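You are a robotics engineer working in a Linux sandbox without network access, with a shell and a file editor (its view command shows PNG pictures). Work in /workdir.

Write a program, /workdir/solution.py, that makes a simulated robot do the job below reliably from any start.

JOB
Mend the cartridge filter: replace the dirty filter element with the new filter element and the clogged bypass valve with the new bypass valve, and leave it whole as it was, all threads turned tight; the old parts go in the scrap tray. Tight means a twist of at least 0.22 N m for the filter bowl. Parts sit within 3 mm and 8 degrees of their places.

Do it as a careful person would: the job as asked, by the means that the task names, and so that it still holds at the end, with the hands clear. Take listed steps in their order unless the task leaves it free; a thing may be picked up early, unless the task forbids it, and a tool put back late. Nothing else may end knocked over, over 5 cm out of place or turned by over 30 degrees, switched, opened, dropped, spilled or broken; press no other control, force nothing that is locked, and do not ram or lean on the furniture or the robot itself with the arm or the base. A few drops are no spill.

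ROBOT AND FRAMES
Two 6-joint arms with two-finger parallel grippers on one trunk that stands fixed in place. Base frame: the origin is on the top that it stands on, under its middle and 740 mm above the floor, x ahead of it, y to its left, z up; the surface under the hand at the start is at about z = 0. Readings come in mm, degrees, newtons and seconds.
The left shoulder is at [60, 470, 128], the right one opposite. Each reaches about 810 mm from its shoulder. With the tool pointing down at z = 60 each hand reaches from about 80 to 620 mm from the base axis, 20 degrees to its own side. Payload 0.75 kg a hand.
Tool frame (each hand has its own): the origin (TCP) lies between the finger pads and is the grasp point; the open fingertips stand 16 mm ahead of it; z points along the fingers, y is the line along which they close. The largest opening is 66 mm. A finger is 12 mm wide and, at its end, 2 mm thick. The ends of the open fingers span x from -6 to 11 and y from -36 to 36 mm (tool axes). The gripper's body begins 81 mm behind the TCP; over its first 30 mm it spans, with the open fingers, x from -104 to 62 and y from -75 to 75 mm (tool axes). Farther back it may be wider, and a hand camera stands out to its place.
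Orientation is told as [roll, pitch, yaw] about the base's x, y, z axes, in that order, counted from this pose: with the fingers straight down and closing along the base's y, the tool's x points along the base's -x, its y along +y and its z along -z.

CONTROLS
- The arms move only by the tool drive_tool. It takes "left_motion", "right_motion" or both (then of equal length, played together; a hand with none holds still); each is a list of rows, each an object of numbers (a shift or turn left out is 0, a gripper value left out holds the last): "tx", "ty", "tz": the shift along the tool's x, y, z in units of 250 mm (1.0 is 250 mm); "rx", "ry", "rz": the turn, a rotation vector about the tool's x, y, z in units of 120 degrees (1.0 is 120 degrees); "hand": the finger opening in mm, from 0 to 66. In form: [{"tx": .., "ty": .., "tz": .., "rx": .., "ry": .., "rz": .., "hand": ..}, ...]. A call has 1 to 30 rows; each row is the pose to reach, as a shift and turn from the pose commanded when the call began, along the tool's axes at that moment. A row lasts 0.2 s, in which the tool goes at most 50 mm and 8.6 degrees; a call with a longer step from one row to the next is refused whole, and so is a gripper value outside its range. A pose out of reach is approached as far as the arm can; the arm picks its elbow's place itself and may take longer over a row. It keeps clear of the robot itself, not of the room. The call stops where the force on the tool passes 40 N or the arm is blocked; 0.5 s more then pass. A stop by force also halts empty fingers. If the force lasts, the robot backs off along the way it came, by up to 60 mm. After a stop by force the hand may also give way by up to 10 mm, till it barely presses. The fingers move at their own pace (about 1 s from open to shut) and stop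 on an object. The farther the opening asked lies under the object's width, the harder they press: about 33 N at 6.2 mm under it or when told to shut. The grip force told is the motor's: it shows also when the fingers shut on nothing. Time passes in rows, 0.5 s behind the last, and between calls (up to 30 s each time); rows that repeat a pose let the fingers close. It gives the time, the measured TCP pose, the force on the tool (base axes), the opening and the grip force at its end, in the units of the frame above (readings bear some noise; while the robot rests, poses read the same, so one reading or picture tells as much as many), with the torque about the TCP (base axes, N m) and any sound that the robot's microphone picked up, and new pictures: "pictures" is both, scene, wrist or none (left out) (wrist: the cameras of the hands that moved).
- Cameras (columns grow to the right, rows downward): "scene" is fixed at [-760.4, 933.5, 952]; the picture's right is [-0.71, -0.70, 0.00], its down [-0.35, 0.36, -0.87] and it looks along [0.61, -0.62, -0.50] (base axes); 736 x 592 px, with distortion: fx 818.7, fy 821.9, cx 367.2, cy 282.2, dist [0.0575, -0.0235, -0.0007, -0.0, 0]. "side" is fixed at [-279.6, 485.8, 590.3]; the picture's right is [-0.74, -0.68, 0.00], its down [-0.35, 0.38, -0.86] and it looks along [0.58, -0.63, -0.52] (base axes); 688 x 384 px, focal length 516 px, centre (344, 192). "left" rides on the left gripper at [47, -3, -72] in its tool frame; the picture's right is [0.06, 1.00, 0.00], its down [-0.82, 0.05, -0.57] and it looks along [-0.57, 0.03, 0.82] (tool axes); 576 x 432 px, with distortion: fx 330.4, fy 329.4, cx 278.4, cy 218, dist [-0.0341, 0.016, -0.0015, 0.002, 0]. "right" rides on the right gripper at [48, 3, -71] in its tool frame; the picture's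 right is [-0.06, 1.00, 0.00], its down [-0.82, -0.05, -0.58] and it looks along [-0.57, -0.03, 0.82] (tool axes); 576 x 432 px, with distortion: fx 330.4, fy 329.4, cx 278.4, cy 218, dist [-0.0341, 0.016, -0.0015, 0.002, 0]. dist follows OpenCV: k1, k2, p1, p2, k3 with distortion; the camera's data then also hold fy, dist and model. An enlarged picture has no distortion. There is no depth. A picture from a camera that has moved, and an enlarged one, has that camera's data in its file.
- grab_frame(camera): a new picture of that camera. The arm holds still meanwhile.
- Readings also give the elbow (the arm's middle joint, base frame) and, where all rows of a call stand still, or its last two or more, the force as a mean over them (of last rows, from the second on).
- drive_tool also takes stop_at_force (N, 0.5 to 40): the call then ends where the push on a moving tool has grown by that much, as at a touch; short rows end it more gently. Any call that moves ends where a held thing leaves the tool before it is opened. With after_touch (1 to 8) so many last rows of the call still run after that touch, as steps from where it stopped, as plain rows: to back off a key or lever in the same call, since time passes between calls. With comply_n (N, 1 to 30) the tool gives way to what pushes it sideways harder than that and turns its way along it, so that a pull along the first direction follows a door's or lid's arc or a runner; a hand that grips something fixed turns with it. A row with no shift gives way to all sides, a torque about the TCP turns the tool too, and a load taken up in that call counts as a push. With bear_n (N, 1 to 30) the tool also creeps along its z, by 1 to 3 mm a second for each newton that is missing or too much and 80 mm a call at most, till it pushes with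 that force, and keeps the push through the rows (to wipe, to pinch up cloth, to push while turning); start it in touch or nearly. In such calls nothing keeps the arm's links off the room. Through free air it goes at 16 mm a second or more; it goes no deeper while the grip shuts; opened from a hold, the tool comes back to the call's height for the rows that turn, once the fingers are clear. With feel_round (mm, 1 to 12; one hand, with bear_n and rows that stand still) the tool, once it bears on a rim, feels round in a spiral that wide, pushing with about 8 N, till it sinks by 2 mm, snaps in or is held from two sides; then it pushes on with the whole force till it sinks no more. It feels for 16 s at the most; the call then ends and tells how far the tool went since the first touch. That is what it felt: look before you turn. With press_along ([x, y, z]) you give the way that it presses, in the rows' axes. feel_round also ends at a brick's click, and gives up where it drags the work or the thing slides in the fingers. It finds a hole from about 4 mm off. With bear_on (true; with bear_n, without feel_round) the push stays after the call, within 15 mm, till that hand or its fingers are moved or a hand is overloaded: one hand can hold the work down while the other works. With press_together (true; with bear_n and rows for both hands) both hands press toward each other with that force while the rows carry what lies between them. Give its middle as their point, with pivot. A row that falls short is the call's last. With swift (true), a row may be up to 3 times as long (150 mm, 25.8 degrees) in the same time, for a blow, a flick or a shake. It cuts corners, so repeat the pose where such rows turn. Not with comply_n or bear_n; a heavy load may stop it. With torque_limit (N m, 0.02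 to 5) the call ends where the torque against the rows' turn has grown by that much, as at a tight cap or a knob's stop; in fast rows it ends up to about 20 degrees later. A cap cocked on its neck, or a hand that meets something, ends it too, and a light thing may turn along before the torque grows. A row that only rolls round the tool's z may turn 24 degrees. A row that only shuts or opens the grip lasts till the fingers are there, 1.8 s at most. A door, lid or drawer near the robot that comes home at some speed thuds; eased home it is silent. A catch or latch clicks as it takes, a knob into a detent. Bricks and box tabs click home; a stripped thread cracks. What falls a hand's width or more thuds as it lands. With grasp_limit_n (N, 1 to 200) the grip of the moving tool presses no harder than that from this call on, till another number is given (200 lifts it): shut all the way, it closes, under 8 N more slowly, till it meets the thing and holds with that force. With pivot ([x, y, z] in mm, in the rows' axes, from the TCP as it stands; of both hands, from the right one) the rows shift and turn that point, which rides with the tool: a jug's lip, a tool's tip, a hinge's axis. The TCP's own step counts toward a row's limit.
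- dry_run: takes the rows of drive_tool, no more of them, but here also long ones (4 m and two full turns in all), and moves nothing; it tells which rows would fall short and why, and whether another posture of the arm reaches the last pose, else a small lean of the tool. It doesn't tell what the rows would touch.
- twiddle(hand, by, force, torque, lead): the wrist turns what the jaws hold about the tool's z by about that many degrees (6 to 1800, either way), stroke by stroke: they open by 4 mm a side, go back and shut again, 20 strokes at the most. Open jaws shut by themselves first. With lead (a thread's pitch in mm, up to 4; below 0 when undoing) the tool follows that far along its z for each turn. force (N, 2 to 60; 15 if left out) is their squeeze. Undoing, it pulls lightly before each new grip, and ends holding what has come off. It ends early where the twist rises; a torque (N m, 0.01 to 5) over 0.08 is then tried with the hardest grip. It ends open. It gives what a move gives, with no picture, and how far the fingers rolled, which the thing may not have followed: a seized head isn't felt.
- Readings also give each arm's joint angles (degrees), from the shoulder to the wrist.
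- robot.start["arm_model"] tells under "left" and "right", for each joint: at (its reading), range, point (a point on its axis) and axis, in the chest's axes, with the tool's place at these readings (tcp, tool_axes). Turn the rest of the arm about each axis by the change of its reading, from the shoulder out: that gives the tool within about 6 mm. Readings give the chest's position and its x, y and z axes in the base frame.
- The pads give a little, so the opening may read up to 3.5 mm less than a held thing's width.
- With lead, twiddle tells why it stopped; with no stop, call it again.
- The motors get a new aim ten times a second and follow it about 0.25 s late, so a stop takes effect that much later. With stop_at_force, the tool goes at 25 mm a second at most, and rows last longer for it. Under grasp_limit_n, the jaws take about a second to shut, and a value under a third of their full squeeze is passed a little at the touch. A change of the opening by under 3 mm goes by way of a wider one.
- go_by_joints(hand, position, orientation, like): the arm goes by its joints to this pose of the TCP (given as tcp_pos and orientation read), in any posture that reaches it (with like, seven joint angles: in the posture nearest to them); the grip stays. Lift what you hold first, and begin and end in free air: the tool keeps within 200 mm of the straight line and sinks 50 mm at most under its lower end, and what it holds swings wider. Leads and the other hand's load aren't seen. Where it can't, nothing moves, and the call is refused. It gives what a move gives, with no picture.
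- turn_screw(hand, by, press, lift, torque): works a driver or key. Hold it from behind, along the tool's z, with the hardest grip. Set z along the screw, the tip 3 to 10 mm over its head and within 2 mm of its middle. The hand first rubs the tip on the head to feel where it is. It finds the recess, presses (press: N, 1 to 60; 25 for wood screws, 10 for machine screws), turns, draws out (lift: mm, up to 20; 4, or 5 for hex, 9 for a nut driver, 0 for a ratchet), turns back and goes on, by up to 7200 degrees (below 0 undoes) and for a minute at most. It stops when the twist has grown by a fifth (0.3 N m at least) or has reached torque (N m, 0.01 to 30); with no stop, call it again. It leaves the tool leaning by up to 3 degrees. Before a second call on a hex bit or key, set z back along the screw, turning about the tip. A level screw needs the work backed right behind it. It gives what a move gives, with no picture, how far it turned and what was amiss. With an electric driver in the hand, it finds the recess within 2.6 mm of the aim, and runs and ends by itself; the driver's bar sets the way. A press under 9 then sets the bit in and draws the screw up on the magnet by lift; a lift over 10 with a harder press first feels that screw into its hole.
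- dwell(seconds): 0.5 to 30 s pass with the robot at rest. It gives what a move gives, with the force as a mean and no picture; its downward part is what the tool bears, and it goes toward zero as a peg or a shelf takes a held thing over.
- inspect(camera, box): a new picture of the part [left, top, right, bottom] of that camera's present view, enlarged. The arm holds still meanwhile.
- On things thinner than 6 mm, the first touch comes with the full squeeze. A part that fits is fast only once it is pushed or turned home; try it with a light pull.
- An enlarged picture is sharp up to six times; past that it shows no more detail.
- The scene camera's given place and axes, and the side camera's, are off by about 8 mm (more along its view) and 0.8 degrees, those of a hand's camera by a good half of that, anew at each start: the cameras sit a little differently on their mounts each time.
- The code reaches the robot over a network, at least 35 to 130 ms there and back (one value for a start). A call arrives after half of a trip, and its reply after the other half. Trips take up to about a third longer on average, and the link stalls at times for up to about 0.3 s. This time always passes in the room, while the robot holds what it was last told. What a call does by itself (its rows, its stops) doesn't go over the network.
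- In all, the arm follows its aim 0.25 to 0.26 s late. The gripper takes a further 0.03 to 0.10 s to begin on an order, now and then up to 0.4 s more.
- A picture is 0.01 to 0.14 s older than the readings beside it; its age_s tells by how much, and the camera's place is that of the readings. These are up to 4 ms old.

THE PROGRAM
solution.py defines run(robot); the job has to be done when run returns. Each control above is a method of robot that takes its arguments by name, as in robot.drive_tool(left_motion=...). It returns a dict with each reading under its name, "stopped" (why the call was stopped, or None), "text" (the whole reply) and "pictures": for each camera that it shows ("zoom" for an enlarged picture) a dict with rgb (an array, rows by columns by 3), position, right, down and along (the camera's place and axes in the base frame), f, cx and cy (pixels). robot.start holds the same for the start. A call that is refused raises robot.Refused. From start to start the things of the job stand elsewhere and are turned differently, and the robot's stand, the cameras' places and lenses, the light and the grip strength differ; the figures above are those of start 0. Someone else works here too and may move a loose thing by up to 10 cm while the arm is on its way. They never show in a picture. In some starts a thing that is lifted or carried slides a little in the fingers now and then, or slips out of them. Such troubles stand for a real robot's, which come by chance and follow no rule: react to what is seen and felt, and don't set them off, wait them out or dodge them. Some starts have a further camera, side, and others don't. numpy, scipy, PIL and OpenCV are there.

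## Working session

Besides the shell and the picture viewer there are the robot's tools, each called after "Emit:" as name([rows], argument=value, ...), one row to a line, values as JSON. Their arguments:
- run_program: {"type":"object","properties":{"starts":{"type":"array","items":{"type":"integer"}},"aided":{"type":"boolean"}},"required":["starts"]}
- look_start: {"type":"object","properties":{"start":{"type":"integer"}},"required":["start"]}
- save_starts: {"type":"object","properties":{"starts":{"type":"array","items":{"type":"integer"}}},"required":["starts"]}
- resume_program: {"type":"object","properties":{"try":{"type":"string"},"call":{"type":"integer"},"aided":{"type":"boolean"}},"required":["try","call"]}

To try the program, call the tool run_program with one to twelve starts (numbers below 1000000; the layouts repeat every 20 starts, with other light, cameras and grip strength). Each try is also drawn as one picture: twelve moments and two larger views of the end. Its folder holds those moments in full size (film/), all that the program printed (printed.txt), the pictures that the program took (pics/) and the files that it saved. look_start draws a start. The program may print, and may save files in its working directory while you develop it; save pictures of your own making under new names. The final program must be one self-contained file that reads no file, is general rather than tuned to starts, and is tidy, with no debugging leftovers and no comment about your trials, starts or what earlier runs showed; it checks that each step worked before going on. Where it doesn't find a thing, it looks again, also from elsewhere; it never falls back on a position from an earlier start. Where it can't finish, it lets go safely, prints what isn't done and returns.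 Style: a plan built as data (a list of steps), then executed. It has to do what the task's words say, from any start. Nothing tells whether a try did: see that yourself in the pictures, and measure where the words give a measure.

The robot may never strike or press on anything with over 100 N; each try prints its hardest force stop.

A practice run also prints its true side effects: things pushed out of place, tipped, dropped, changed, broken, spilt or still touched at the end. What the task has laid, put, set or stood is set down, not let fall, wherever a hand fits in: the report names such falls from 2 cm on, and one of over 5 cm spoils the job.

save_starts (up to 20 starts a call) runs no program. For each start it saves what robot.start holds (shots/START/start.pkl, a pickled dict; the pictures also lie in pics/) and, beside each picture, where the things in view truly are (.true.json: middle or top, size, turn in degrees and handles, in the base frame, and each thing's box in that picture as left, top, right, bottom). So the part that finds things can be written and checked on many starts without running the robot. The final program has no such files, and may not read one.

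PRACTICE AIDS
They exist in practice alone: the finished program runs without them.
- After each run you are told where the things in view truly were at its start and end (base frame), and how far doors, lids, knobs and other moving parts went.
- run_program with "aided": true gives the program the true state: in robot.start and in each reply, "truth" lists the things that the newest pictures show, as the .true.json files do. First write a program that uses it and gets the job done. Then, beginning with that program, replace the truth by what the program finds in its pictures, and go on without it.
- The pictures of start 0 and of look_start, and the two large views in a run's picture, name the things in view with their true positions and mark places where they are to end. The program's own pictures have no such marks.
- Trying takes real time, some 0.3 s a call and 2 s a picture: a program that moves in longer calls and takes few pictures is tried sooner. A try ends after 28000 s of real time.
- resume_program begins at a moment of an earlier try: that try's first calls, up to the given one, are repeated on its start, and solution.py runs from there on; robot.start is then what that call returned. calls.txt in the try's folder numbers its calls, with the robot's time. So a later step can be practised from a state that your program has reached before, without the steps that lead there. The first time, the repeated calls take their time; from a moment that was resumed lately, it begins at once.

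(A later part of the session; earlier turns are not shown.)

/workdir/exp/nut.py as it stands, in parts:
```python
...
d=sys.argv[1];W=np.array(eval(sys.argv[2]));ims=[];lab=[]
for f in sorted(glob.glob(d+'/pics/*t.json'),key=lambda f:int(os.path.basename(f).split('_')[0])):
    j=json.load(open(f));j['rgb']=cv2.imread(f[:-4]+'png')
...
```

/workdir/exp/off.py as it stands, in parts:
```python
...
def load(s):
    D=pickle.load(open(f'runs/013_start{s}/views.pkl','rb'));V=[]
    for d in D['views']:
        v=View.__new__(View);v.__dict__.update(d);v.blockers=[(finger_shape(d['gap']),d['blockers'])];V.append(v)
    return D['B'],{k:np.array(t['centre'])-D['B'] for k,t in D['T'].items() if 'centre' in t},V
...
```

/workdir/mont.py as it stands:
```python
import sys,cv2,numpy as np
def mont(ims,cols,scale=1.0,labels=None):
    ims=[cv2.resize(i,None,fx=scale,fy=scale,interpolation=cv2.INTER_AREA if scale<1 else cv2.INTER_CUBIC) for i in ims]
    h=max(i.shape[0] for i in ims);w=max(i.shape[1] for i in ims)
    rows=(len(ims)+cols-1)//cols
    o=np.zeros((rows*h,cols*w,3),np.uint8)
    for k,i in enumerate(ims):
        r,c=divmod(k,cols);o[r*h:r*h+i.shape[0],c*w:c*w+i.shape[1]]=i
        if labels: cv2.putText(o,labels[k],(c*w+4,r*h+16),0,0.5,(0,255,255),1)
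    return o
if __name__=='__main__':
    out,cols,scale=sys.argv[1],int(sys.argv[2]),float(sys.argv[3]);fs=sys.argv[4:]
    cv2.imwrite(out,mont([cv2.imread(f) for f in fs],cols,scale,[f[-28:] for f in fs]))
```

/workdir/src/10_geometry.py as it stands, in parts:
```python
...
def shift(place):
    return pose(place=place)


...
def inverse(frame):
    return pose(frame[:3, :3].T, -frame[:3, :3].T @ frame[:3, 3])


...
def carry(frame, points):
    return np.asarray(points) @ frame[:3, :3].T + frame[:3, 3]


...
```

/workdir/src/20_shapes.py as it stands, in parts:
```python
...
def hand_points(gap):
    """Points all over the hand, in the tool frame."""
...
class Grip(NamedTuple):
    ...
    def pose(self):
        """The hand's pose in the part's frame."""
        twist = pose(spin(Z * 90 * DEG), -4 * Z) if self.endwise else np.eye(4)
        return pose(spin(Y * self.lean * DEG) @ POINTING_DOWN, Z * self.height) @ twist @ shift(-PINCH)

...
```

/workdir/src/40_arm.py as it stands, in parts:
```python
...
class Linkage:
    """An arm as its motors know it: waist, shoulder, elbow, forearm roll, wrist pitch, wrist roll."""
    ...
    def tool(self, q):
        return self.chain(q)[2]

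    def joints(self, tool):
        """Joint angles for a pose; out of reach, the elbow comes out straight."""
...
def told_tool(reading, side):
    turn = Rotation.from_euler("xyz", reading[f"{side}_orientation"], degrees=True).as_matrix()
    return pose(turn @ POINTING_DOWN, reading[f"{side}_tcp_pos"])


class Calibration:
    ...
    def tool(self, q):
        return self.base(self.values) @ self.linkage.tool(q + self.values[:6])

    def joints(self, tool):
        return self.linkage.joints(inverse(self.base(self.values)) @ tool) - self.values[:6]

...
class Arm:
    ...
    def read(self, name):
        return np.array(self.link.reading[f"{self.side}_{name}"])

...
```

View /workdir/v/m.png

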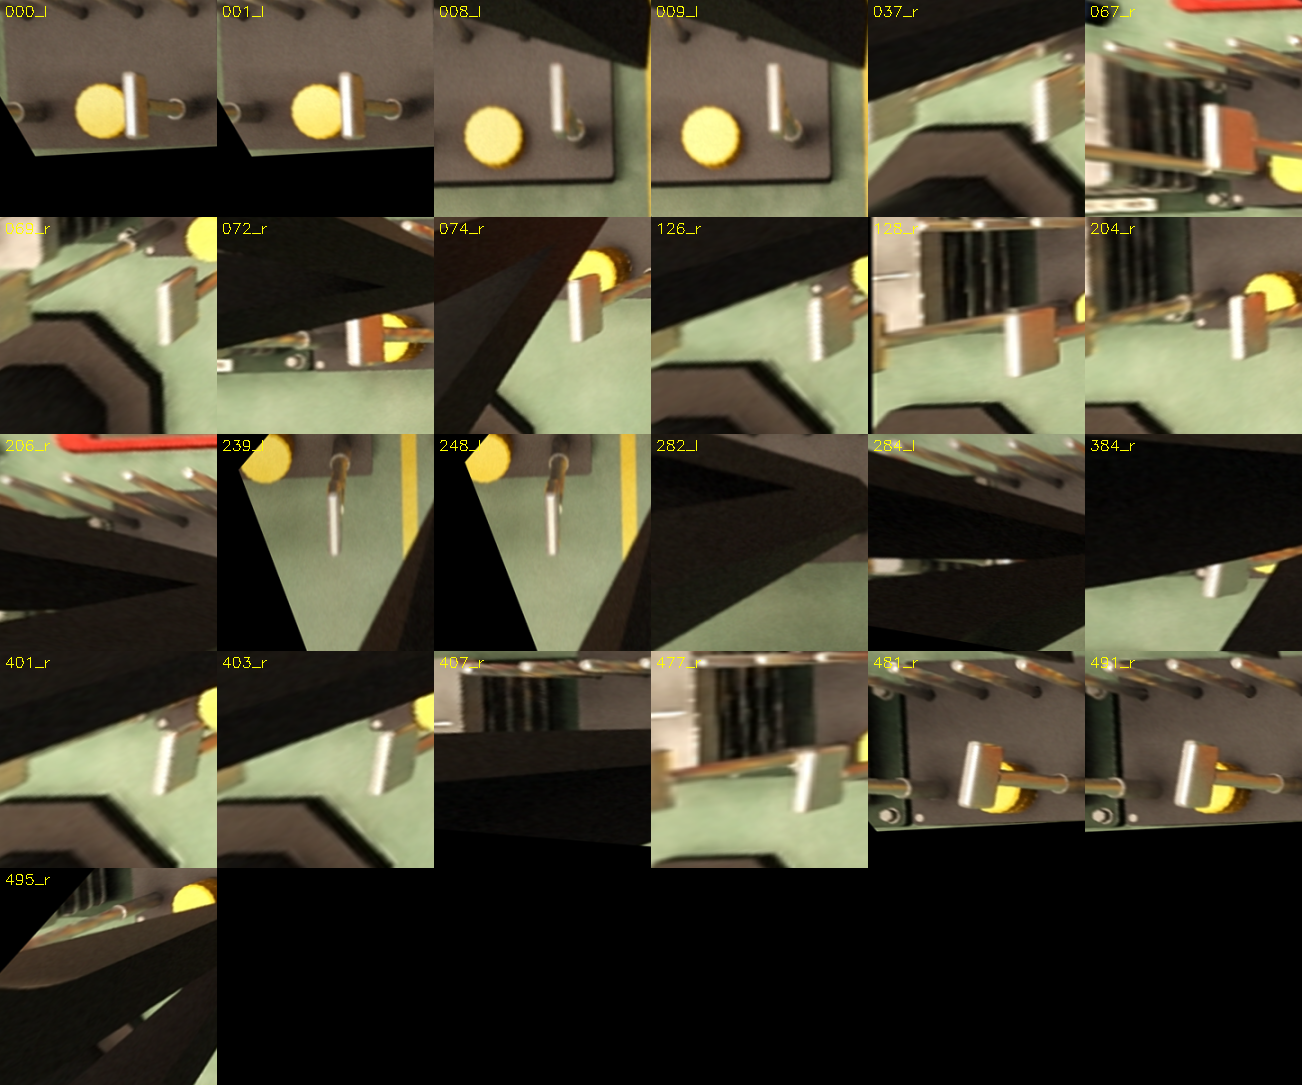

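```bash
cd /workdir; cat > exp/near2.py <<'E'
import sys,glob,json,os,pickle
import numpy as np
exec(''.join(open(f).read() for f in sorted(glob.glob('/workdir/src/*.py'))))
d='runs/032_start7005';W=np.array([254,216,101.])
st=pickle.load(open('runs/033_start7005/log.pkl','rb'))[0][2]
L=Linkage(st['arm_model']['left'],np.array(st['chest position']))
p=st['pictures']['left'];cam=lambda j:pose(Rotation.from_matrix(np.c_[j['right'],j['down'],j['along']]).as_matrix(),j['position'])
M=inverse(told_tool(st,'left'))@cam(p)
prev=None
for f in sorted(glob.glob(d+'/pics/*left.json'),key=lambda f:int(os.path.basename(f).split('_')[0])):
    n=int(os.path.basename(f)[:3])
    if not 239<=n<=384: continue
    T=cam(json.load(open(f)))@inverse(M);q=L.joints(T)
    if prev is not None:
        P=np.vstack([carry(L.tool(x),hand_points(66.0)) for x in np.linspace(prev[1],q,60)])
        D=P-W;D[:,0]=np.maximum(abs(D[:,0])-19,0);dd=np.linalg.norm(D,axis=1)
        print(prev[0],'->',n,T[:3,3].round(),dd.min().round(),P[dd.argmin()].round(),hand_points(66.0)[dd.argmin()%len(hand_points(66.0))].round())
    prev=n,q
E
python3 exp/near2.py
```

```text
239 -> 241 [391.  96. 103.] 100.0 [342. 151. 134.] [  1. -73. -34.]
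241 -> 243 [352.  71.  99.] 93.0 [329. 149. 132.] [ 25. -73. -34.]
243 -> 245 [221.  57. 253.] 125.0 [296. 110. 163.] [ 63.  16. -67.]
245 -> 248 [397. 142. 258.] 169.0 [325. 133. 238.] [  9. -35.  15.]
248 -> 250 [314. -32. 181.] 177.0 [365. 134. 228.] [  9. -35.  15.]
250 -> 252 [266. -54. 173.] 203.0 [281.  36. 194.] [ 25.  73. -34.]
252 -> 254 [307. -56. 133.] 200.0 [283.  27. 165.] [ 25.  73. -34.]
254 -> 272 [285.  76. 100.] 78.0 [258. 153. 147.] [ 63.  16. -67.]
272 -> 280 [258. 146. 257.] 78.0 [258. 153. 147.] [ 63.  16. -67.]
280 -> 282 [300.  52. 274.] 147.0 [279. 176. 242.] [ 9. 35. 15.]
282 -> 284 [261.  47. 156.] 138.0 [220. 112. 190.] [-23.  73. -34.]
284 -> 286 [292. 111. 159.] 107.0 [258. 117. 141.] [  9. -35.  15.]
286 -> 288 [ 85. 171. 155.] 101.0 [207. 132. 149.] [ 9. 35. 15.]
288 -> 290 [120. 133. 150.] 117.0 [160. 193. 188.] [ 25.  73. -34.]
290 -> 294 [ 76. 145. 104.] 100.0 [153. 179. 145.] [ 25.  73. -34.]
294 -> 302 [309. -69. 142.] 108.0 [135. 192. 134.] [ 13.  73. -34.]
302 -> 318 [272. -52. 186.] 227.0 [281.   7. 189.] [ 63.  16. -67.]
318 -> 320 [332. -32. 174.] 192.0 [300.  45. 184.] [-23. -73. -34.]
320 -> 322 [210. -59.  96.] 182.0 [232.  46. 166.] [ 33. -75. -99.]
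322 -> 325 [185. -80. 101.] 182.0 [229.  40. 149.] [ 33. -75. -81.]
```

```bash
cd /workdir; cat > exp/near2.py <<'E'
import sys,glob,json,os,pickle
import numpy as np
exec(''.join(open(f).read() for f in sorted(glob.glob('/workdir/src/*.py'))))
d='runs/032_start7005';W=np.array([254,216,101.])
st=pickle.load(open('runs/033_start7005/log.pkl','rb'))[0][2]
L={s:Linkage(st['arm_model'][s],np.array(st['chest position'])) for s in SIDES}
cam=lambda j:pose(Rotation.from_matrix(np.c_[j['right'],j['down'],j['along']]).as_matrix(),j['position'])
M={s:inverse(told_tool(st,s))@cam(st['pictures'][s]) for s in SIDES}
rest={s:L[s].joints(pose(POINTING_DOWN,L[s].shoulder*(1,.95,0)+(200,0,295))) for s in SIDES}
def rep(s,a,b,lab):
    H=hand_points(66.0)
    P=np.vstack([carry(L[s].tool(x),H) for x in np.linspace(a,b,80)])
    D=P-W;D[:,0]=np.maximum(abs(D[:,0])-19,0);dd=np.linalg.norm(D,axis=1)
    print(lab,s,L[s].tool(b)[:3,3].round(),dd.min().round(),P[dd.argmin()].round(),H[dd.argmin()%len(H)].round())
prev=None
for f in sorted(glob.glob(d+'/pics/*t.json'),key=lambda f:int(os.path.basename(f).split('_')[0])):
    n=int(os.path.basename(f)[:3]);s=f.split('_')[-1][:-5]
    if not 320<=n<=390: continue
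    q=L[s].joints(cam(json.load(open(f)))@inverse(M[s]))
    if prev:
        if prev[2]!=s: rep(prev[2],prev[1],rest[prev[2]],f'{prev[0]}->rest');prev=('rest',rest[s])
        rep(s,prev[1],q,f'{prev[0]}->{n}')
    prev=n,q,s
E
python3 exp/near2.py; python3 mont.py v/m.png 3 0.72 runs/032_start7005/pics/{272,280,282,284,286,288,290,294}_left.png runs/032_start7005/film/08*.png
```

```text
320->322 left [210. -59.  96.] 182.0 [232.  46. 166.] [ 33. -75. -99.]
322->325 left [185. -80. 101.] 182.0 [230.  40. 149.] [ 33. -75. -81.]
325->rest left [260. 446. 295.] 141.0 [337. 146. 204.] [ 9. 35. 15.]
rest->330 right [208. -73.  89.] 218.0 [197.   3. 123.] [-23.  73. -34.]
330->343 right [316. -62. 138.] 213.0 [216.   7. 139.] [-23.  73. -34.]
343->356 right [305. -77. 175.] 228.0 [340.  44. 234.] [-105.   28.  -96.]
356->358 right [334. -63. 179.] 239.0 [324.  12. 214.] [-23. -73. -34.]
358->360 right [ 224. -230.  217.] 240.0 [315.  10. 216.] [-23. -73. -34.]
360->362 right [ 132. -325.  219.] 384.0 [ 239. -147.  226.] [ 25. -73. -34.]
362->364 right [ 187. -290.  158.] 428.0 [ 182. -180.  253.] [-105.   28.  -96.]
364->366 right [ 188. -354.  221.] 428.0 [ 182. -180.  253.] [-105.   28.  -96.]
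366->368 right [ 200. -224.  217.] 388.0 [ 249. -133.  270.] [ 33.  75. -81.]
368->371 right [ 191. -166.  217.] 335.0 [234. -95. 227.] [ 25.  73. -34.]
371->373 right [ 180. -293.  222.] 335.0 [234. -95. 227.] [ 25.  73. -34.]
373->375 right [ 177. -232.  159.] 379.0 [ 219. -131.  254.] [-105.   28.  -96.]
375->384 right [315. -64. 237.] 282.0 [262.  -9. 271.] [-23.  73. -34.]
```

View /workdir/v/m.png

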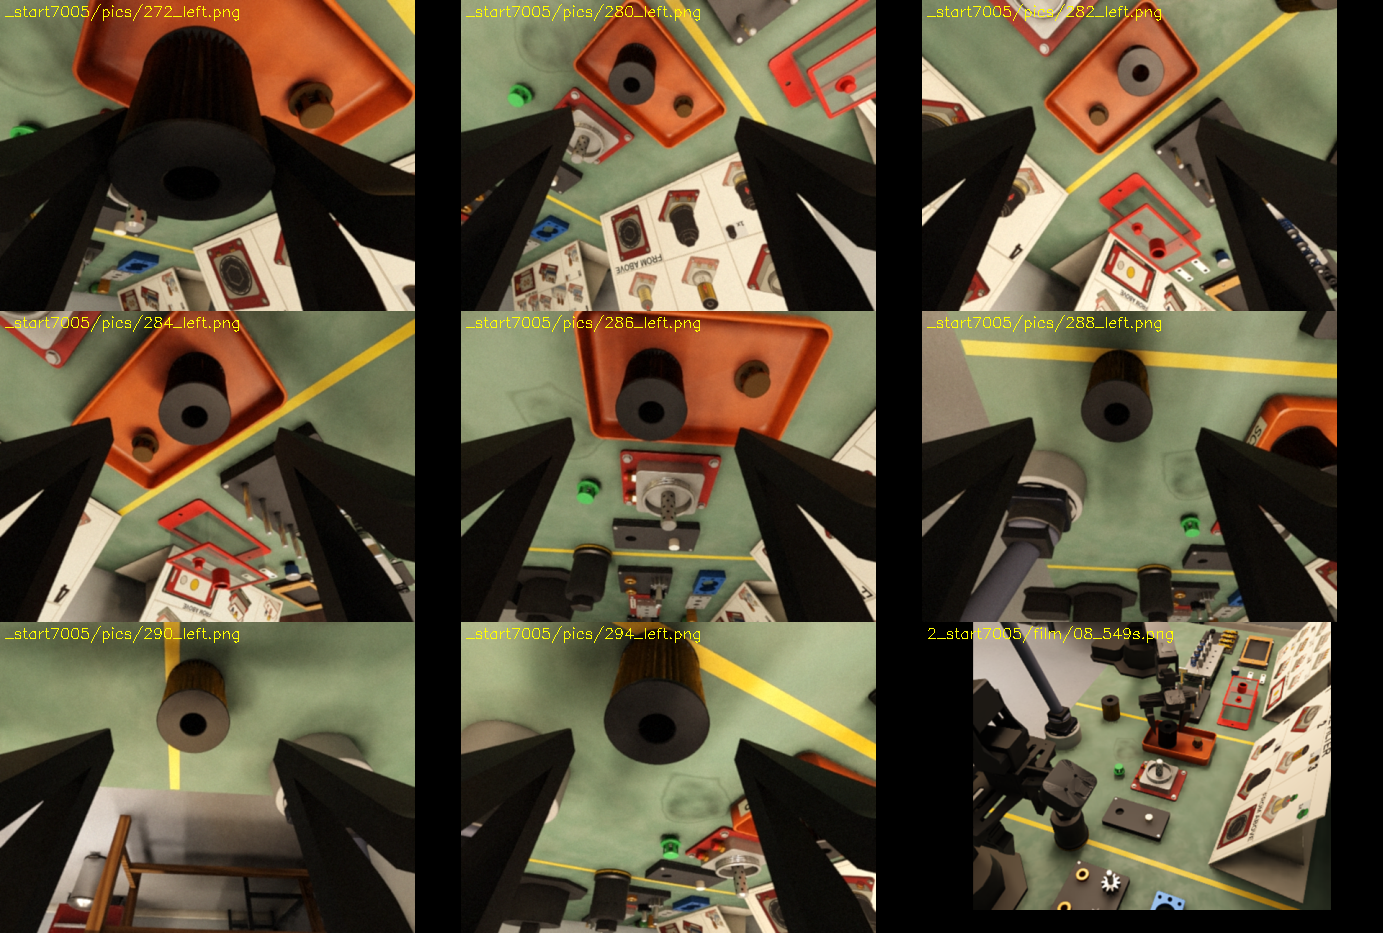

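```bash
cd /workdir; cat > exp/moved.py <<'E'
import glob,pickle,sys,numpy as np
own=('filter bowl','new filter element','new bypass valve','dirty filter element','clogged bypass valve')
n=0
for d in sorted(sum([glob.glob(a) for a in sys.argv[1:]],[])):
    try: L=pickle.load(open(d+'/log.pkl','rb'))
    except Exception: continue
    if 'truth' not in L[0][2]: continue
    n+=1;K=[]
    for i,(c,k,r) in enumerate(L):
        if c not in('start','grab_frame'): continue
        for t in r.get('truth',[]):
            if t['name'] in own or 'centre' not in t: continue
            p=np.array(t['centre']);m=[e for e in K if e[0]==t['name'] and np.linalg.norm(e[1]-p)<(150 if 'tray' in t['name'] else 12)]
            if not m: K.append([t['name'],p,t['yaw'],t['tilt'],i]);continue
            e=m[0]
            if np.linalg.norm(e[1]-p)>1.8 or abs(e[2]-t['yaw'])>1.5 or abs(e[3]-t['tilt'])>1.5:
                print(d,t['name'],e[1],e[2],e[3],'at',e[4],'->',p,t['yaw'],t['tilt'],'at',i);e[1:4]=p,t['yaw'],t['tilt']
            e[4]=i
print(n)
E
python3 exp/moved.py 'runs/01*' 'runs/02*' 'runs/03*'; grep -n grab runs/032_start7005/calls.txt | awk '$2>480 && $2<700' | tr '\n' ';'
```

```text
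runs/022_start128 valve gear leaflet [574. 693. 133.] -90.0 0 at 391 -> [582. 692. 133.] -88.0 0 at 393
runs/022_start128 cartridge filter leaflet [581. 194. 133.] -94.0 0 at 627 -> [583. 194. 133.] -94.0 0 at 637
runs/030_start5019 cartridge filter leaflet [567.  31. 133.] -82.0 0 at 341 -> [571.  31. 133.] -82.0 0 at 357
runs/031_start5017 cartridge filter leaflet [621.   6. 133.] -93.0 0 at 135 -> [623.   6. 133.] -93.0 0 at 141
86
204:204 481.2 s grab_frame;206:206 486.2 s grab_frame;208:208 489.9 s grab_frame;210:210 495.0 s grab_frame;212:212 498.9 s grab_frame;214:214 505.2 s grab_frame;216:216 511.9 s grab_frame;233:233 540.0 s grab_frame;240:240 554.8 s grab_frame;242:242 559.6 s grab_frame;244:244 562.6 s grab_frame;246:246 568.7 s grab_frame;248:248 573.2 s grab_frame;250:250 577.6 s grab_frame;253:253 590.4 s grab_frame;261:261 612.3 s grab_frame;275:275 655.3 s grab_frame;277:277 660.2 s grab_frame;279:279 663.7 s grab_frame;282:282 671.5 s grab_frame;286:286 687.1 s grab_frame;
```

```bash
cd /workdir; cat > solution.py <<'E'
import numpy as np
from scipy.spatial.transform import Rotation
def run(robot):
    r=robot.start
    for k in ("left_tcp_pos","left_orientation","left_joint angles"): print(k, r.get(k))
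    robot.inspect(camera="scene",box=[310,130,460,280])
    try: robot.grab_frame(camera="side")
    except Exception as e: print(e)
    R=Rotation.from_euler("xyz",r["left_orientation"],degrees=True).as_matrix()@np.diag([-1,1,-1.])
    p=np.array(r["left_tcp_pos"]);a=np.array([0,0,240-p[2]]);b=np.array([250,250,240])-p
    rows=[dict(zip(("tx","ty","tz"),(R.T@d/250).tolist())) for d in [*np.linspace(0*a,a,11)[1:],*np.linspace(a,b,15)[1:]]]
    robot.drive_tool(left_motion=rows,pictures="wrist")
E
```

```text
(no output)
```

Emit:
resume_program(try="032_start7005", call=237)

```text
start 7005: the program ran to its end; ended at 552 s after 3 calls; force stops 0; side effects: none; picture: runs/037_start7005/film.png
truly, at the start (base frame, mm): new filter element middle [388.0, -285.0, 26.0], turned 22.0 degrees; new bypass valve middle [208.0, -75.0, 15.0], turned -32.0 degrees; filter bowl middle [315.0, -62.0, 78.0], turned -90.0 degrees; scrap tray top [325.0, 83.0, 4.0], turned -90.0 degrees; tall wing nut middle [254.0, 216.0, 62.0], turned -90.0 degrees; scrap tray middle [325.0, 83.0, 15.0], turned -90.0 degrees; pushrod middle [326.0, 211.0, 39.0], turned -90.0 degrees; pushrod middle [326.0, 251.0, 39.0], turned -90.0 degrees; long-shafted drive gear middle [322.0, -371.0, 39.0], turned -90.0 degrees; oil filler cap middle [254.0, 271.0, 30.0], turned -90.0 degrees; bronze bush middle [258.0, -371.0, 15.0], turned -90.0 degrees; pushrod middle [326.0, 291.0, 39.0], turned -90.0 degrees; tall wing nut middle [254.0, 326.0, 62.0], turned -90.0 degrees; pushrod middle [326.0, 331.0, 39.0], turned -90.0 degrees; black idler gear middle [322.0, -443.0, 31.0], turned -90.0 degrees; bronze bush middle [258.0, -443.0, 15.0], turned -90.0 degrees
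truly, at the end (base frame, mm): 
left_tcp_pos [283.9, 80.9, 54.8]
left_orientation [1.3, -16.9, -61.1]
left_joint angles [60.6, 15.0, 0.0, 106.4, -1.7, 41.8, 0.7]
```

```bash
cd /workdir; ls runs/037_start7005/pics; python3 mont.py v/m.png 2 0.9 runs/037_start7005/pics/*.png
```

```text
282_zoom.json
282_zoom.png
283_side.json
283_side.png
284_left.json
284_left.png
```

View /workdir/v/m.png

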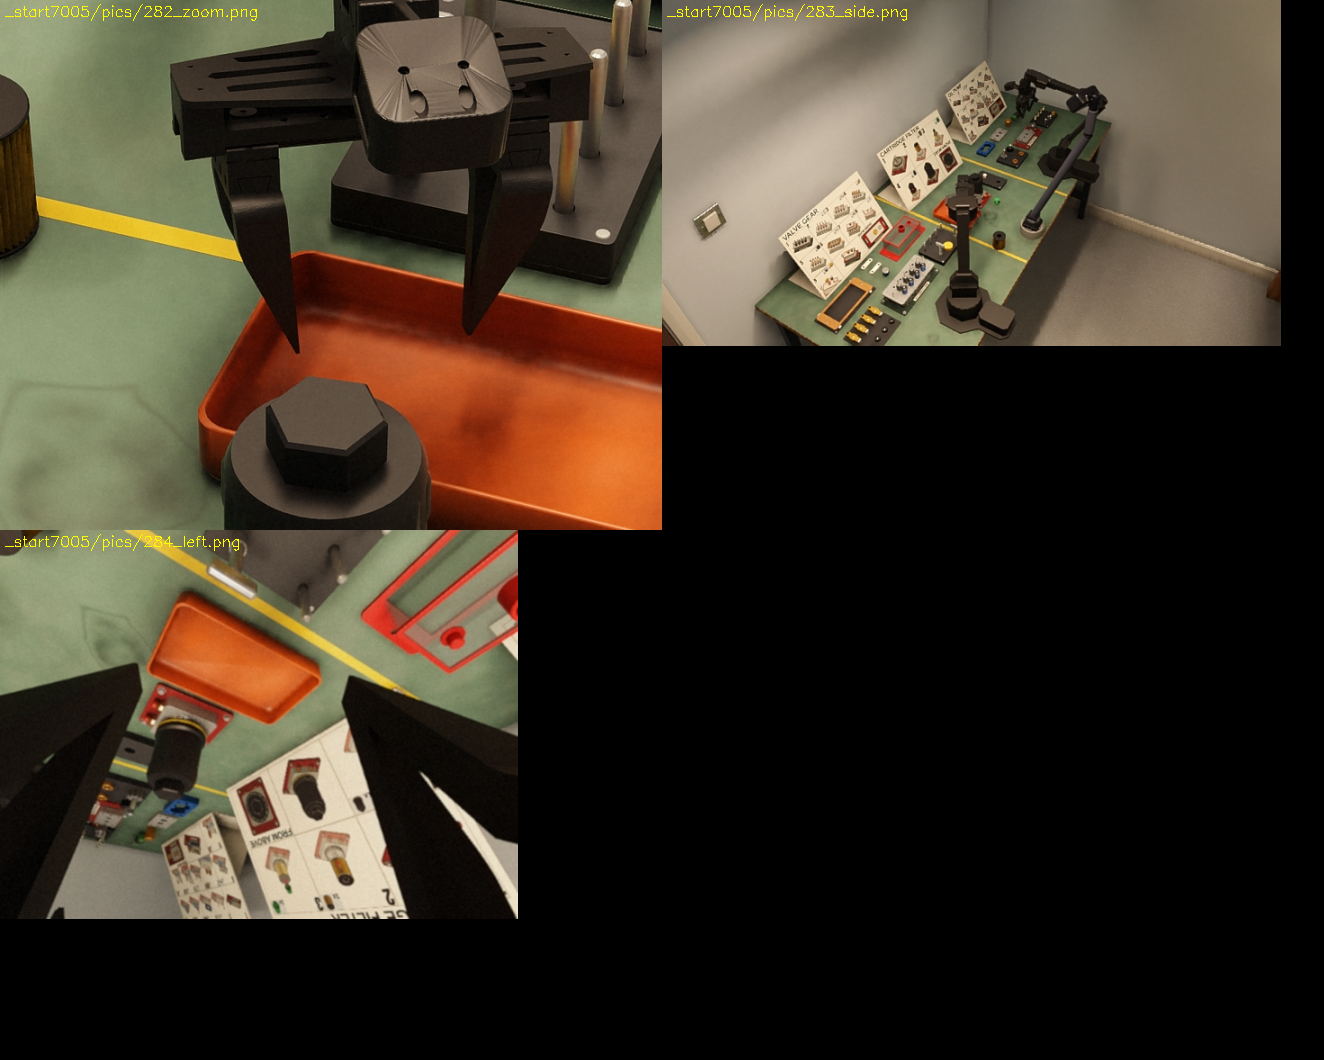

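```bash
cd /workdir; sed -n '233,292p' runs/032_start7005/calls.txt | tr '\n' ';'; cat > solution.py <<'E'
import numpy as np
from scipy.spatial.transform import Rotation
def run(robot):
    r=robot.start
    R=Rotation.from_euler("xyz",r["left_orientation"],degrees=True).as_matrix()@np.diag([-1,1,-1.])
    goal=np.array([254,216,101])-R@(np.array([47,0,-72])+210*np.array([-.25,0,1]));print(goal)
    p=np.array(r["left_tcp_pos"]);a=np.array([0,0,240-p[2]]);b=goal-p
    rows=[dict(zip(("tx","ty","tz"),(R.T@d/250).tolist())) for d in [*np.linspace(0*a,a,11)[1:],*np.linspace(a,b,15)[1:]]]
    robot.drive_tool(left_motion=rows,pictures="wrist")
E
```

```text
233 540.0 s grab_frame;234 545.2 s drive_tool;235 547.3 s drive_tool;236 548.1 s drive_tool;237 549.3 s drive_tool;238 551.7 s drive_tool;239 554.6 s drive_tool;240 554.8 s grab_frame;241 559.5 s drive_tool;242 559.6 s grab_frame;243 562.5 s drive_tool;244 562.6 s grab_frame;245 568.6 s drive_tool;246 568.7 s grab_frame;247 572.9 s drive_tool;248 573.2 s grab_frame;249 577.5 s drive_tool;250 577.6 s grab_frame;251 585.0 s drive_tool;252 590.2 s drive_tool;253 590.4 s grab_frame;254 592.5 s drive_tool;255 595.1 s drive_tool;256 596.0 s drive_tool;257 597.5 s drive_tool;258 599.5 s drive_tool;259 606.4 s drive_tool;260 612.2 s drive_tool;261 612.3 s grab_frame;262 616.5 s drive_tool;263 618.0 s drive_tool;264 619.4 s drive_tool;265 620.8 s drive_tool;266 622.2 s drive_tool;267 624.5 s drive_tool;268 645.3 s drive_tool;269 646.1 s drive_tool;270 647.2 s drive_tool;271 649.6 s drive_tool;272 651.2 s drive_tool;273 652.6 s drive_tool;274 655.2 s drive_tool;275 655.3 s grab_frame;276 660.1 s drive_tool;277 660.2 s grab_frame;278 663.6 s drive_tool;279 663.7 s grab_frame;280 670.6 s drive_tool;281 671.4 s drive_tool;282 671.5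 s grab_frame;283 679.1 s drive_tool;284 681.1 s drive_tool;285 687.0 s drive_tool;286 687.1 s grab_frame;287 689.5 s drive_tool;288 691.0 s drive_tool;289 693.6 s drive_tool;290 695.0 s drive_tool;291 696.4 s drive_tool;292 697.8 s drive_tool;
```

Emit:
resume_program(try="032_start7005", call=286)

```text
start 7005: the program ran to its end; ended at 676 s after 1 calls; force stops 0; side effects: none; picture: runs/038_start7005/film.png
truly, at the start (base frame, mm): new filter element middle [388.0, -285.0, 26.0], turned 22.0 degrees; new bypass valve middle [208.0, -75.0, 15.0], turned -32.0 degrees; filter bowl middle [315.0, -62.0, 78.0], turned -90.0 degrees; scrap tray top [325.0, 83.0, 4.0], turned -90.0 degrees; tall wing nut middle [254.0, 216.0, 62.0], turned -90.0 degrees; scrap tray middle [325.0, 83.0, 15.0], turned -90.0 degrees; pushrod middle [326.0, 211.0, 39.0], turned -90.0 degrees; pushrod middle [326.0, 251.0, 39.0], turned -90.0 degrees; long-shafted drive gear middle [322.0, -371.0, 39.0], turned -90.0 degrees; oil filler cap middle [254.0, 271.0, 30.0], turned -90.0 degrees; bronze bush middle [258.0, -371.0, 15.0], turned -90.0 degrees; pushrod middle [326.0, 291.0, 39.0], turned -90.0 degrees; tall wing nut middle [254.0, 326.0, 62.0], turned -90.0 degrees; pushrod middle [326.0, 331.0, 39.0], turned -90.0 degrees; black idler gear middle [322.0, -443.0, 31.0], turned -90.0 degrees; bronze bush middle [258.0, -443.0, 15.0], turned -90.0 degrees
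truly, at the end (base frame, mm): new filter element middle [468.0, -77.0, 27.0], turned -52.0 degrees; new bypass valve middle [199.0, -18.0, 15.0], turned -33.0 degrees; filter bowl middle [315.0, -62.0, 85.0], turned 43.0 degrees; scrap tray top [325.0, 83.0, 4.0], turned -90.0 degrees; tall wing nut middle [254.0, 216.0, 62.0], turned -97.0 degrees; tall wing nut middle [254.0, 326.0, 62.0], turned -90.0 degrees; scrap tray middle [325.0, 83.0, 15.0], turned -90.0 degrees; oil filler cap middle [254.0, 271.0, 30.0], turned -90.0 degrees; pushrod middle [326.0, 251.0, 39.0], turned -90.0 degrees; pushrod middle [326.0, 211.0, 39.0], turned -90.0 degrees; pushrod middle [326.0, 291.0, 39.0], turned -90.0 degrees; pushrod middle [326.0, 331.0, 39.0], turned -90.0 degrees; bronze bush middle [258.0, -371.0, 15.0], turned -90.0 degrees; clear rocker cover middle [450.0, 318.0, 43.0], turned -90.0 degrees; long-shafted drive gear middle [322.0, -371.0, 39.0], turned -90.0 degrees; bronze bush middle [258.0, -443.0, 15.0], turned -90.0 degrees
[241.56106739 232.38047643 237.56940707]
```

Emit:
resume_program(try="032_start7005", call=246)

```text
start 7005: the program ran to its end; ended at 572 s after 1 calls; force stops 0; side effects: none; picture: runs/039_start7005/film.png
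truly, at the start (base frame, mm): new filter element middle [388.0, -285.0, 26.0], turned 22.0 degrees; new bypass valve middle [208.0, -75.0, 15.0], turned -32.0 degrees; filter bowl middle [315.0, -62.0, 78.0], turned -90.0 degrees; scrap tray top [325.0, 83.0, 4.0], turned -90.0 degrees; tall wing nut middle [254.0, 216.0, 62.0], turned -90.0 degrees; scrap tray middle [325.0, 83.0, 15.0], turned -90.0 degrees; pushrod middle [326.0, 211.0, 39.0], turned -90.0 degrees; pushrod middle [326.0, 251.0, 39.0], turned -90.0 degrees; long-shafted drive gear middle [322.0, -371.0, 39.0], turned -90.0 degrees; oil filler cap middle [254.0, 271.0, 30.0], turned -90.0 degrees; bronze bush middle [258.0, -371.0, 15.0], turned -90.0 degrees; pushrod middle [326.0, 291.0, 39.0], turned -90.0 degrees; tall wing nut middle [254.0, 326.0, 62.0], turned -90.0 degrees; pushrod middle [326.0, 331.0, 39.0], turned -90.0 degrees; black idler gear middle [322.0, -443.0, 31.0], turned -90.0 degrees; bronze bush middle [258.0, -443.0, 15.0], turned -90.0 degrees
truly, at the end (base frame, mm): 
[245.14328136 243.93365026 235.96488328]
```

Emit:
resume_program(try="032_start7005", call=258)

```text
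start 7005: the program ran to its end; ended at 603 s after 1 calls; force stops 0; side effects: filter element is still touched; picture: runs/040_start7005/film.png
truly, at the start (base frame, mm): new filter element middle [388.0, -285.0, 26.0], turned 22.0 degrees; new bypass valve middle [208.0, -75.0, 15.0], turned -32.0 degrees; filter bowl middle [315.0, -62.0, 78.0], turned -90.0 degrees; scrap tray top [325.0, 83.0, 4.0], turned -90.0 degrees; tall wing nut middle [254.0, 216.0, 62.0], turned -90.0 degrees; scrap tray middle [325.0, 83.0, 15.0], turned -90.0 degrees; pushrod middle [326.0, 211.0, 39.0], turned -90.0 degrees; pushrod middle [326.0, 251.0, 39.0], turned -90.0 degrees; long-shafted drive gear middle [322.0, -371.0, 39.0], turned -90.0 degrees; oil filler cap middle [254.0, 271.0, 30.0], turned -90.0 degrees; bronze bush middle [258.0, -371.0, 15.0], turned -90.0 degrees; pushrod middle [326.0, 291.0, 39.0], turned -90.0 degrees; tall wing nut middle [254.0, 326.0, 62.0], turned -90.0 degrees; pushrod middle [326.0, 331.0, 39.0], turned -90.0 degrees; black idler gear middle [322.0, -443.0, 31.0], turned -90.0 degrees; bronze bush middle [258.0, -443.0, 15.0], turned -90.0 degrees
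truly, at the end (base frame, mm): new filter element middle [234.0, 254.0, 217.0], turned 103.0 degrees; new bypass valve middle [208.0, -75.0, 15.0], turned -32.0 degrees; filter bowl middle [315.0, -62.0, 85.0], turned 38.0 degrees; scrap tray top [325.0, 83.0, 4.0], turned -90.0 degrees; tall wing nut middle [254.0, 216.0, 62.0], turned -90.0 degrees; tall wing nut middle [254.0, 326.0, 62.0], turned -90.0 degrees; oil filler cap middle [254.0, 271.0, 30.0], turned -90.0 degrees; pushrod middle [326.0, 251.0, 39.0], turned -90.0 degrees; pushrod middle [326.0, 291.0, 39.0], turned -90.0 degrees; pushrod middle [326.0, 211.0, 39.0], turned -90.0 degrees; pushrod middle [326.0, 331.0, 39.0], turned -90.0 degrees; black idler gear middle [322.0, -443.0, 31.0], turned -90.0 degrees; bronze bush middle [258.0, -443.0, 15.0], turned -90.0 degrees; long-shafted drive gear middle [322.0, -371.0, 39.0], turned -90.0 degrees; bronze bush middle [258.0, -371.0, 15.0], turned -90.0 degrees; clear rocker cover middle [450.0, 318.0, 43.0], turned -90.0 degrees
[233.94328167 258.44318054 230.88669861]
```

Emit:
resume_program(try="032_start7005", call=261)

```text
start 7005: the program ran to its end; ended at 615 s after 1 calls; force stops 0; side effects: filter element is still touched; picture: runs/041_start7005/film.png
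truly, at the start (base frame, mm): new filter element middle [388.0, -285.0, 26.0], turned 22.0 degrees; new bypass valve middle [208.0, -75.0, 15.0], turned -32.0 degrees; filter bowl middle [315.0, -62.0, 78.0], turned -90.0 degrees; scrap tray top [325.0, 83.0, 4.0], turned -90.0 degrees; tall wing nut middle [254.0, 216.0, 62.0], turned -90.0 degrees; scrap tray middle [325.0, 83.0, 15.0], turned -90.0 degrees; pushrod middle [326.0, 211.0, 39.0], turned -90.0 degrees; pushrod middle [326.0, 251.0, 39.0], turned -90.0 degrees; long-shafted drive gear middle [322.0, -371.0, 39.0], turned -90.0 degrees; oil filler cap middle [254.0, 271.0, 30.0], turned -90.0 degrees; bronze bush middle [258.0, -371.0, 15.0], turned -90.0 degrees; pushrod middle [326.0, 291.0, 39.0], turned -90.0 degrees; tall wing nut middle [254.0, 326.0, 62.0], turned -90.0 degrees; pushrod middle [326.0, 331.0, 39.0], turned -90.0 degrees; black idler gear middle [322.0, -443.0, 31.0], turned -90.0 degrees; bronze bush middle [258.0, -443.0, 15.0], turned -90.0 degrees
truly, at the end (base frame, mm): new filter element middle [196.0, 241.0, 194.0], turned 94.0 degrees; new bypass valve middle [208.0, -75.0, 15.0], turned -32.0 degrees; filter bowl middle [315.0, -62.0, 85.0], turned 39.0 degrees; scrap tray top [325.0, 83.0, 4.0], turned -90.0 degrees; tall wing nut middle [254.0, 216.0, 62.0], turned -104.0 degrees; tall wing nut middle [254.0, 326.0, 62.0], turned -90.0 degrees; oil filler cap middle [254.0, 271.0, 30.0], turned -90.0 degrees; pushrod middle [326.0, 251.0, 39.0], turned -90.0 degrees; pushrod middle [326.0, 211.0, 39.0], turned -90.0 degrees; pushrod middle [326.0, 291.0, 39.0], turned -90.0 degrees; pushrod middle [326.0, 331.0, 39.0], turned -90.0 degrees; black idler gear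 middle [322.0, -443.0, 31.0], turned -90.0 degrees; bronze bush middle [258.0, -443.0, 15.0], turned -90.0 degrees; long-shafted drive gear middle [322.0, -371.0, 39.0], turned -90.0 degrees; bronze bush middle [258.0, -371.0, 15.0], turned -90.0 degrees; scrap tray middle [325.0, 83.0, 15.0], turned -90.0 degrees
[218.27412736 252.174544   229.41072537]
```

```bash
cd /workdir; cat >> exp/near2.py <<'E'
print('----')
s='left'
Q=lambda n:L[s].joints(cam(json.load(open(f'{d}/pics/{n}_left.json')))@inverse(M[s]))
for n in (288,290,294,302): print(n,(Q(n)/DEG).round())
a=L[s].joints(shift(28*Z)@L[s].tool(Q(294))@shift(55*Z));b=Q(302)
print((a/DEG).round(),L[s].tool(a)[:3,3].round())
rep(s,a,b,'direct');rep(s,a,rest[s],'to rest');rep(s,rest[s],b,'from rest')
for x in np.linspace(a,b,9): print(L[s].tool(x)[:3,3].round(),L[s].tool(x)[:3,2].round(2),L[s].tool(x)[:3,0].round(2))
E
python3 exp/near2.py | sed -n '/----/,$p'; ls runs/041_start7005/film
```

```text
----
288 [-86.  -4. 110.   2.  64.   3.]
290 [-76.  10.  95.  -6.  75. 105.]
294 [-92.   1. 116.  11.  48. -30.]
302 [-67.  51.  37.   4.  76.  -7.]
[-91.   6. 116.  11.  43. -29.] [ 83. 130.  79.]
direct left [309. -69. 142.] 101.0 [141. 181. 110.] [ 25.  73. -34.]
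to rest left [260. 446. 295.] 24.0 [225. 209. 122.] [ 9. 35. 15.]
from rest left [309. -69. 142.] 180.0 [376. 176. 242.] [  9. -35.  15.]
[ 83. 130.  79.] [ 0.13 -0.26 -0.96] [-0.35  0.89 -0.29]
[103.  91.  94.] [ 0.14 -0.26 -0.96] [-0.37  0.88 -0.29]
[125.  55. 107.] [ 0.15 -0.25 -0.96] [-0.39  0.87 -0.29]
[151.  22. 118.] [ 0.16 -0.25 -0.96] [-0.41  0.87 -0.29]
[180.  -6. 127.] [ 0.17 -0.24 -0.96] [-0.42  0.86 -0.29]
[210. -30. 134.] [ 0.17 -0.24 -0.96] [-0.44  0.85 -0.29]
[243. -48. 139.] [ 0.17 -0.23 -0.96] [-0.45  0.84 -0.29]
[276. -61. 141.] [ 0.18 -0.23 -0.96] [-0.46  0.84 -0.29]
[309. -69. 142.] [ 0.18 -0.23 -0.96] [-0.47  0.83 -0.29]
00_595s.png
01_595s.png
02_595s.png
03_595s.png
04_595s.png
05_595s.png
06_615s.png
07_615s.png
08_615s.png
09_615s.png
10_615s.png
11_615s.png
```

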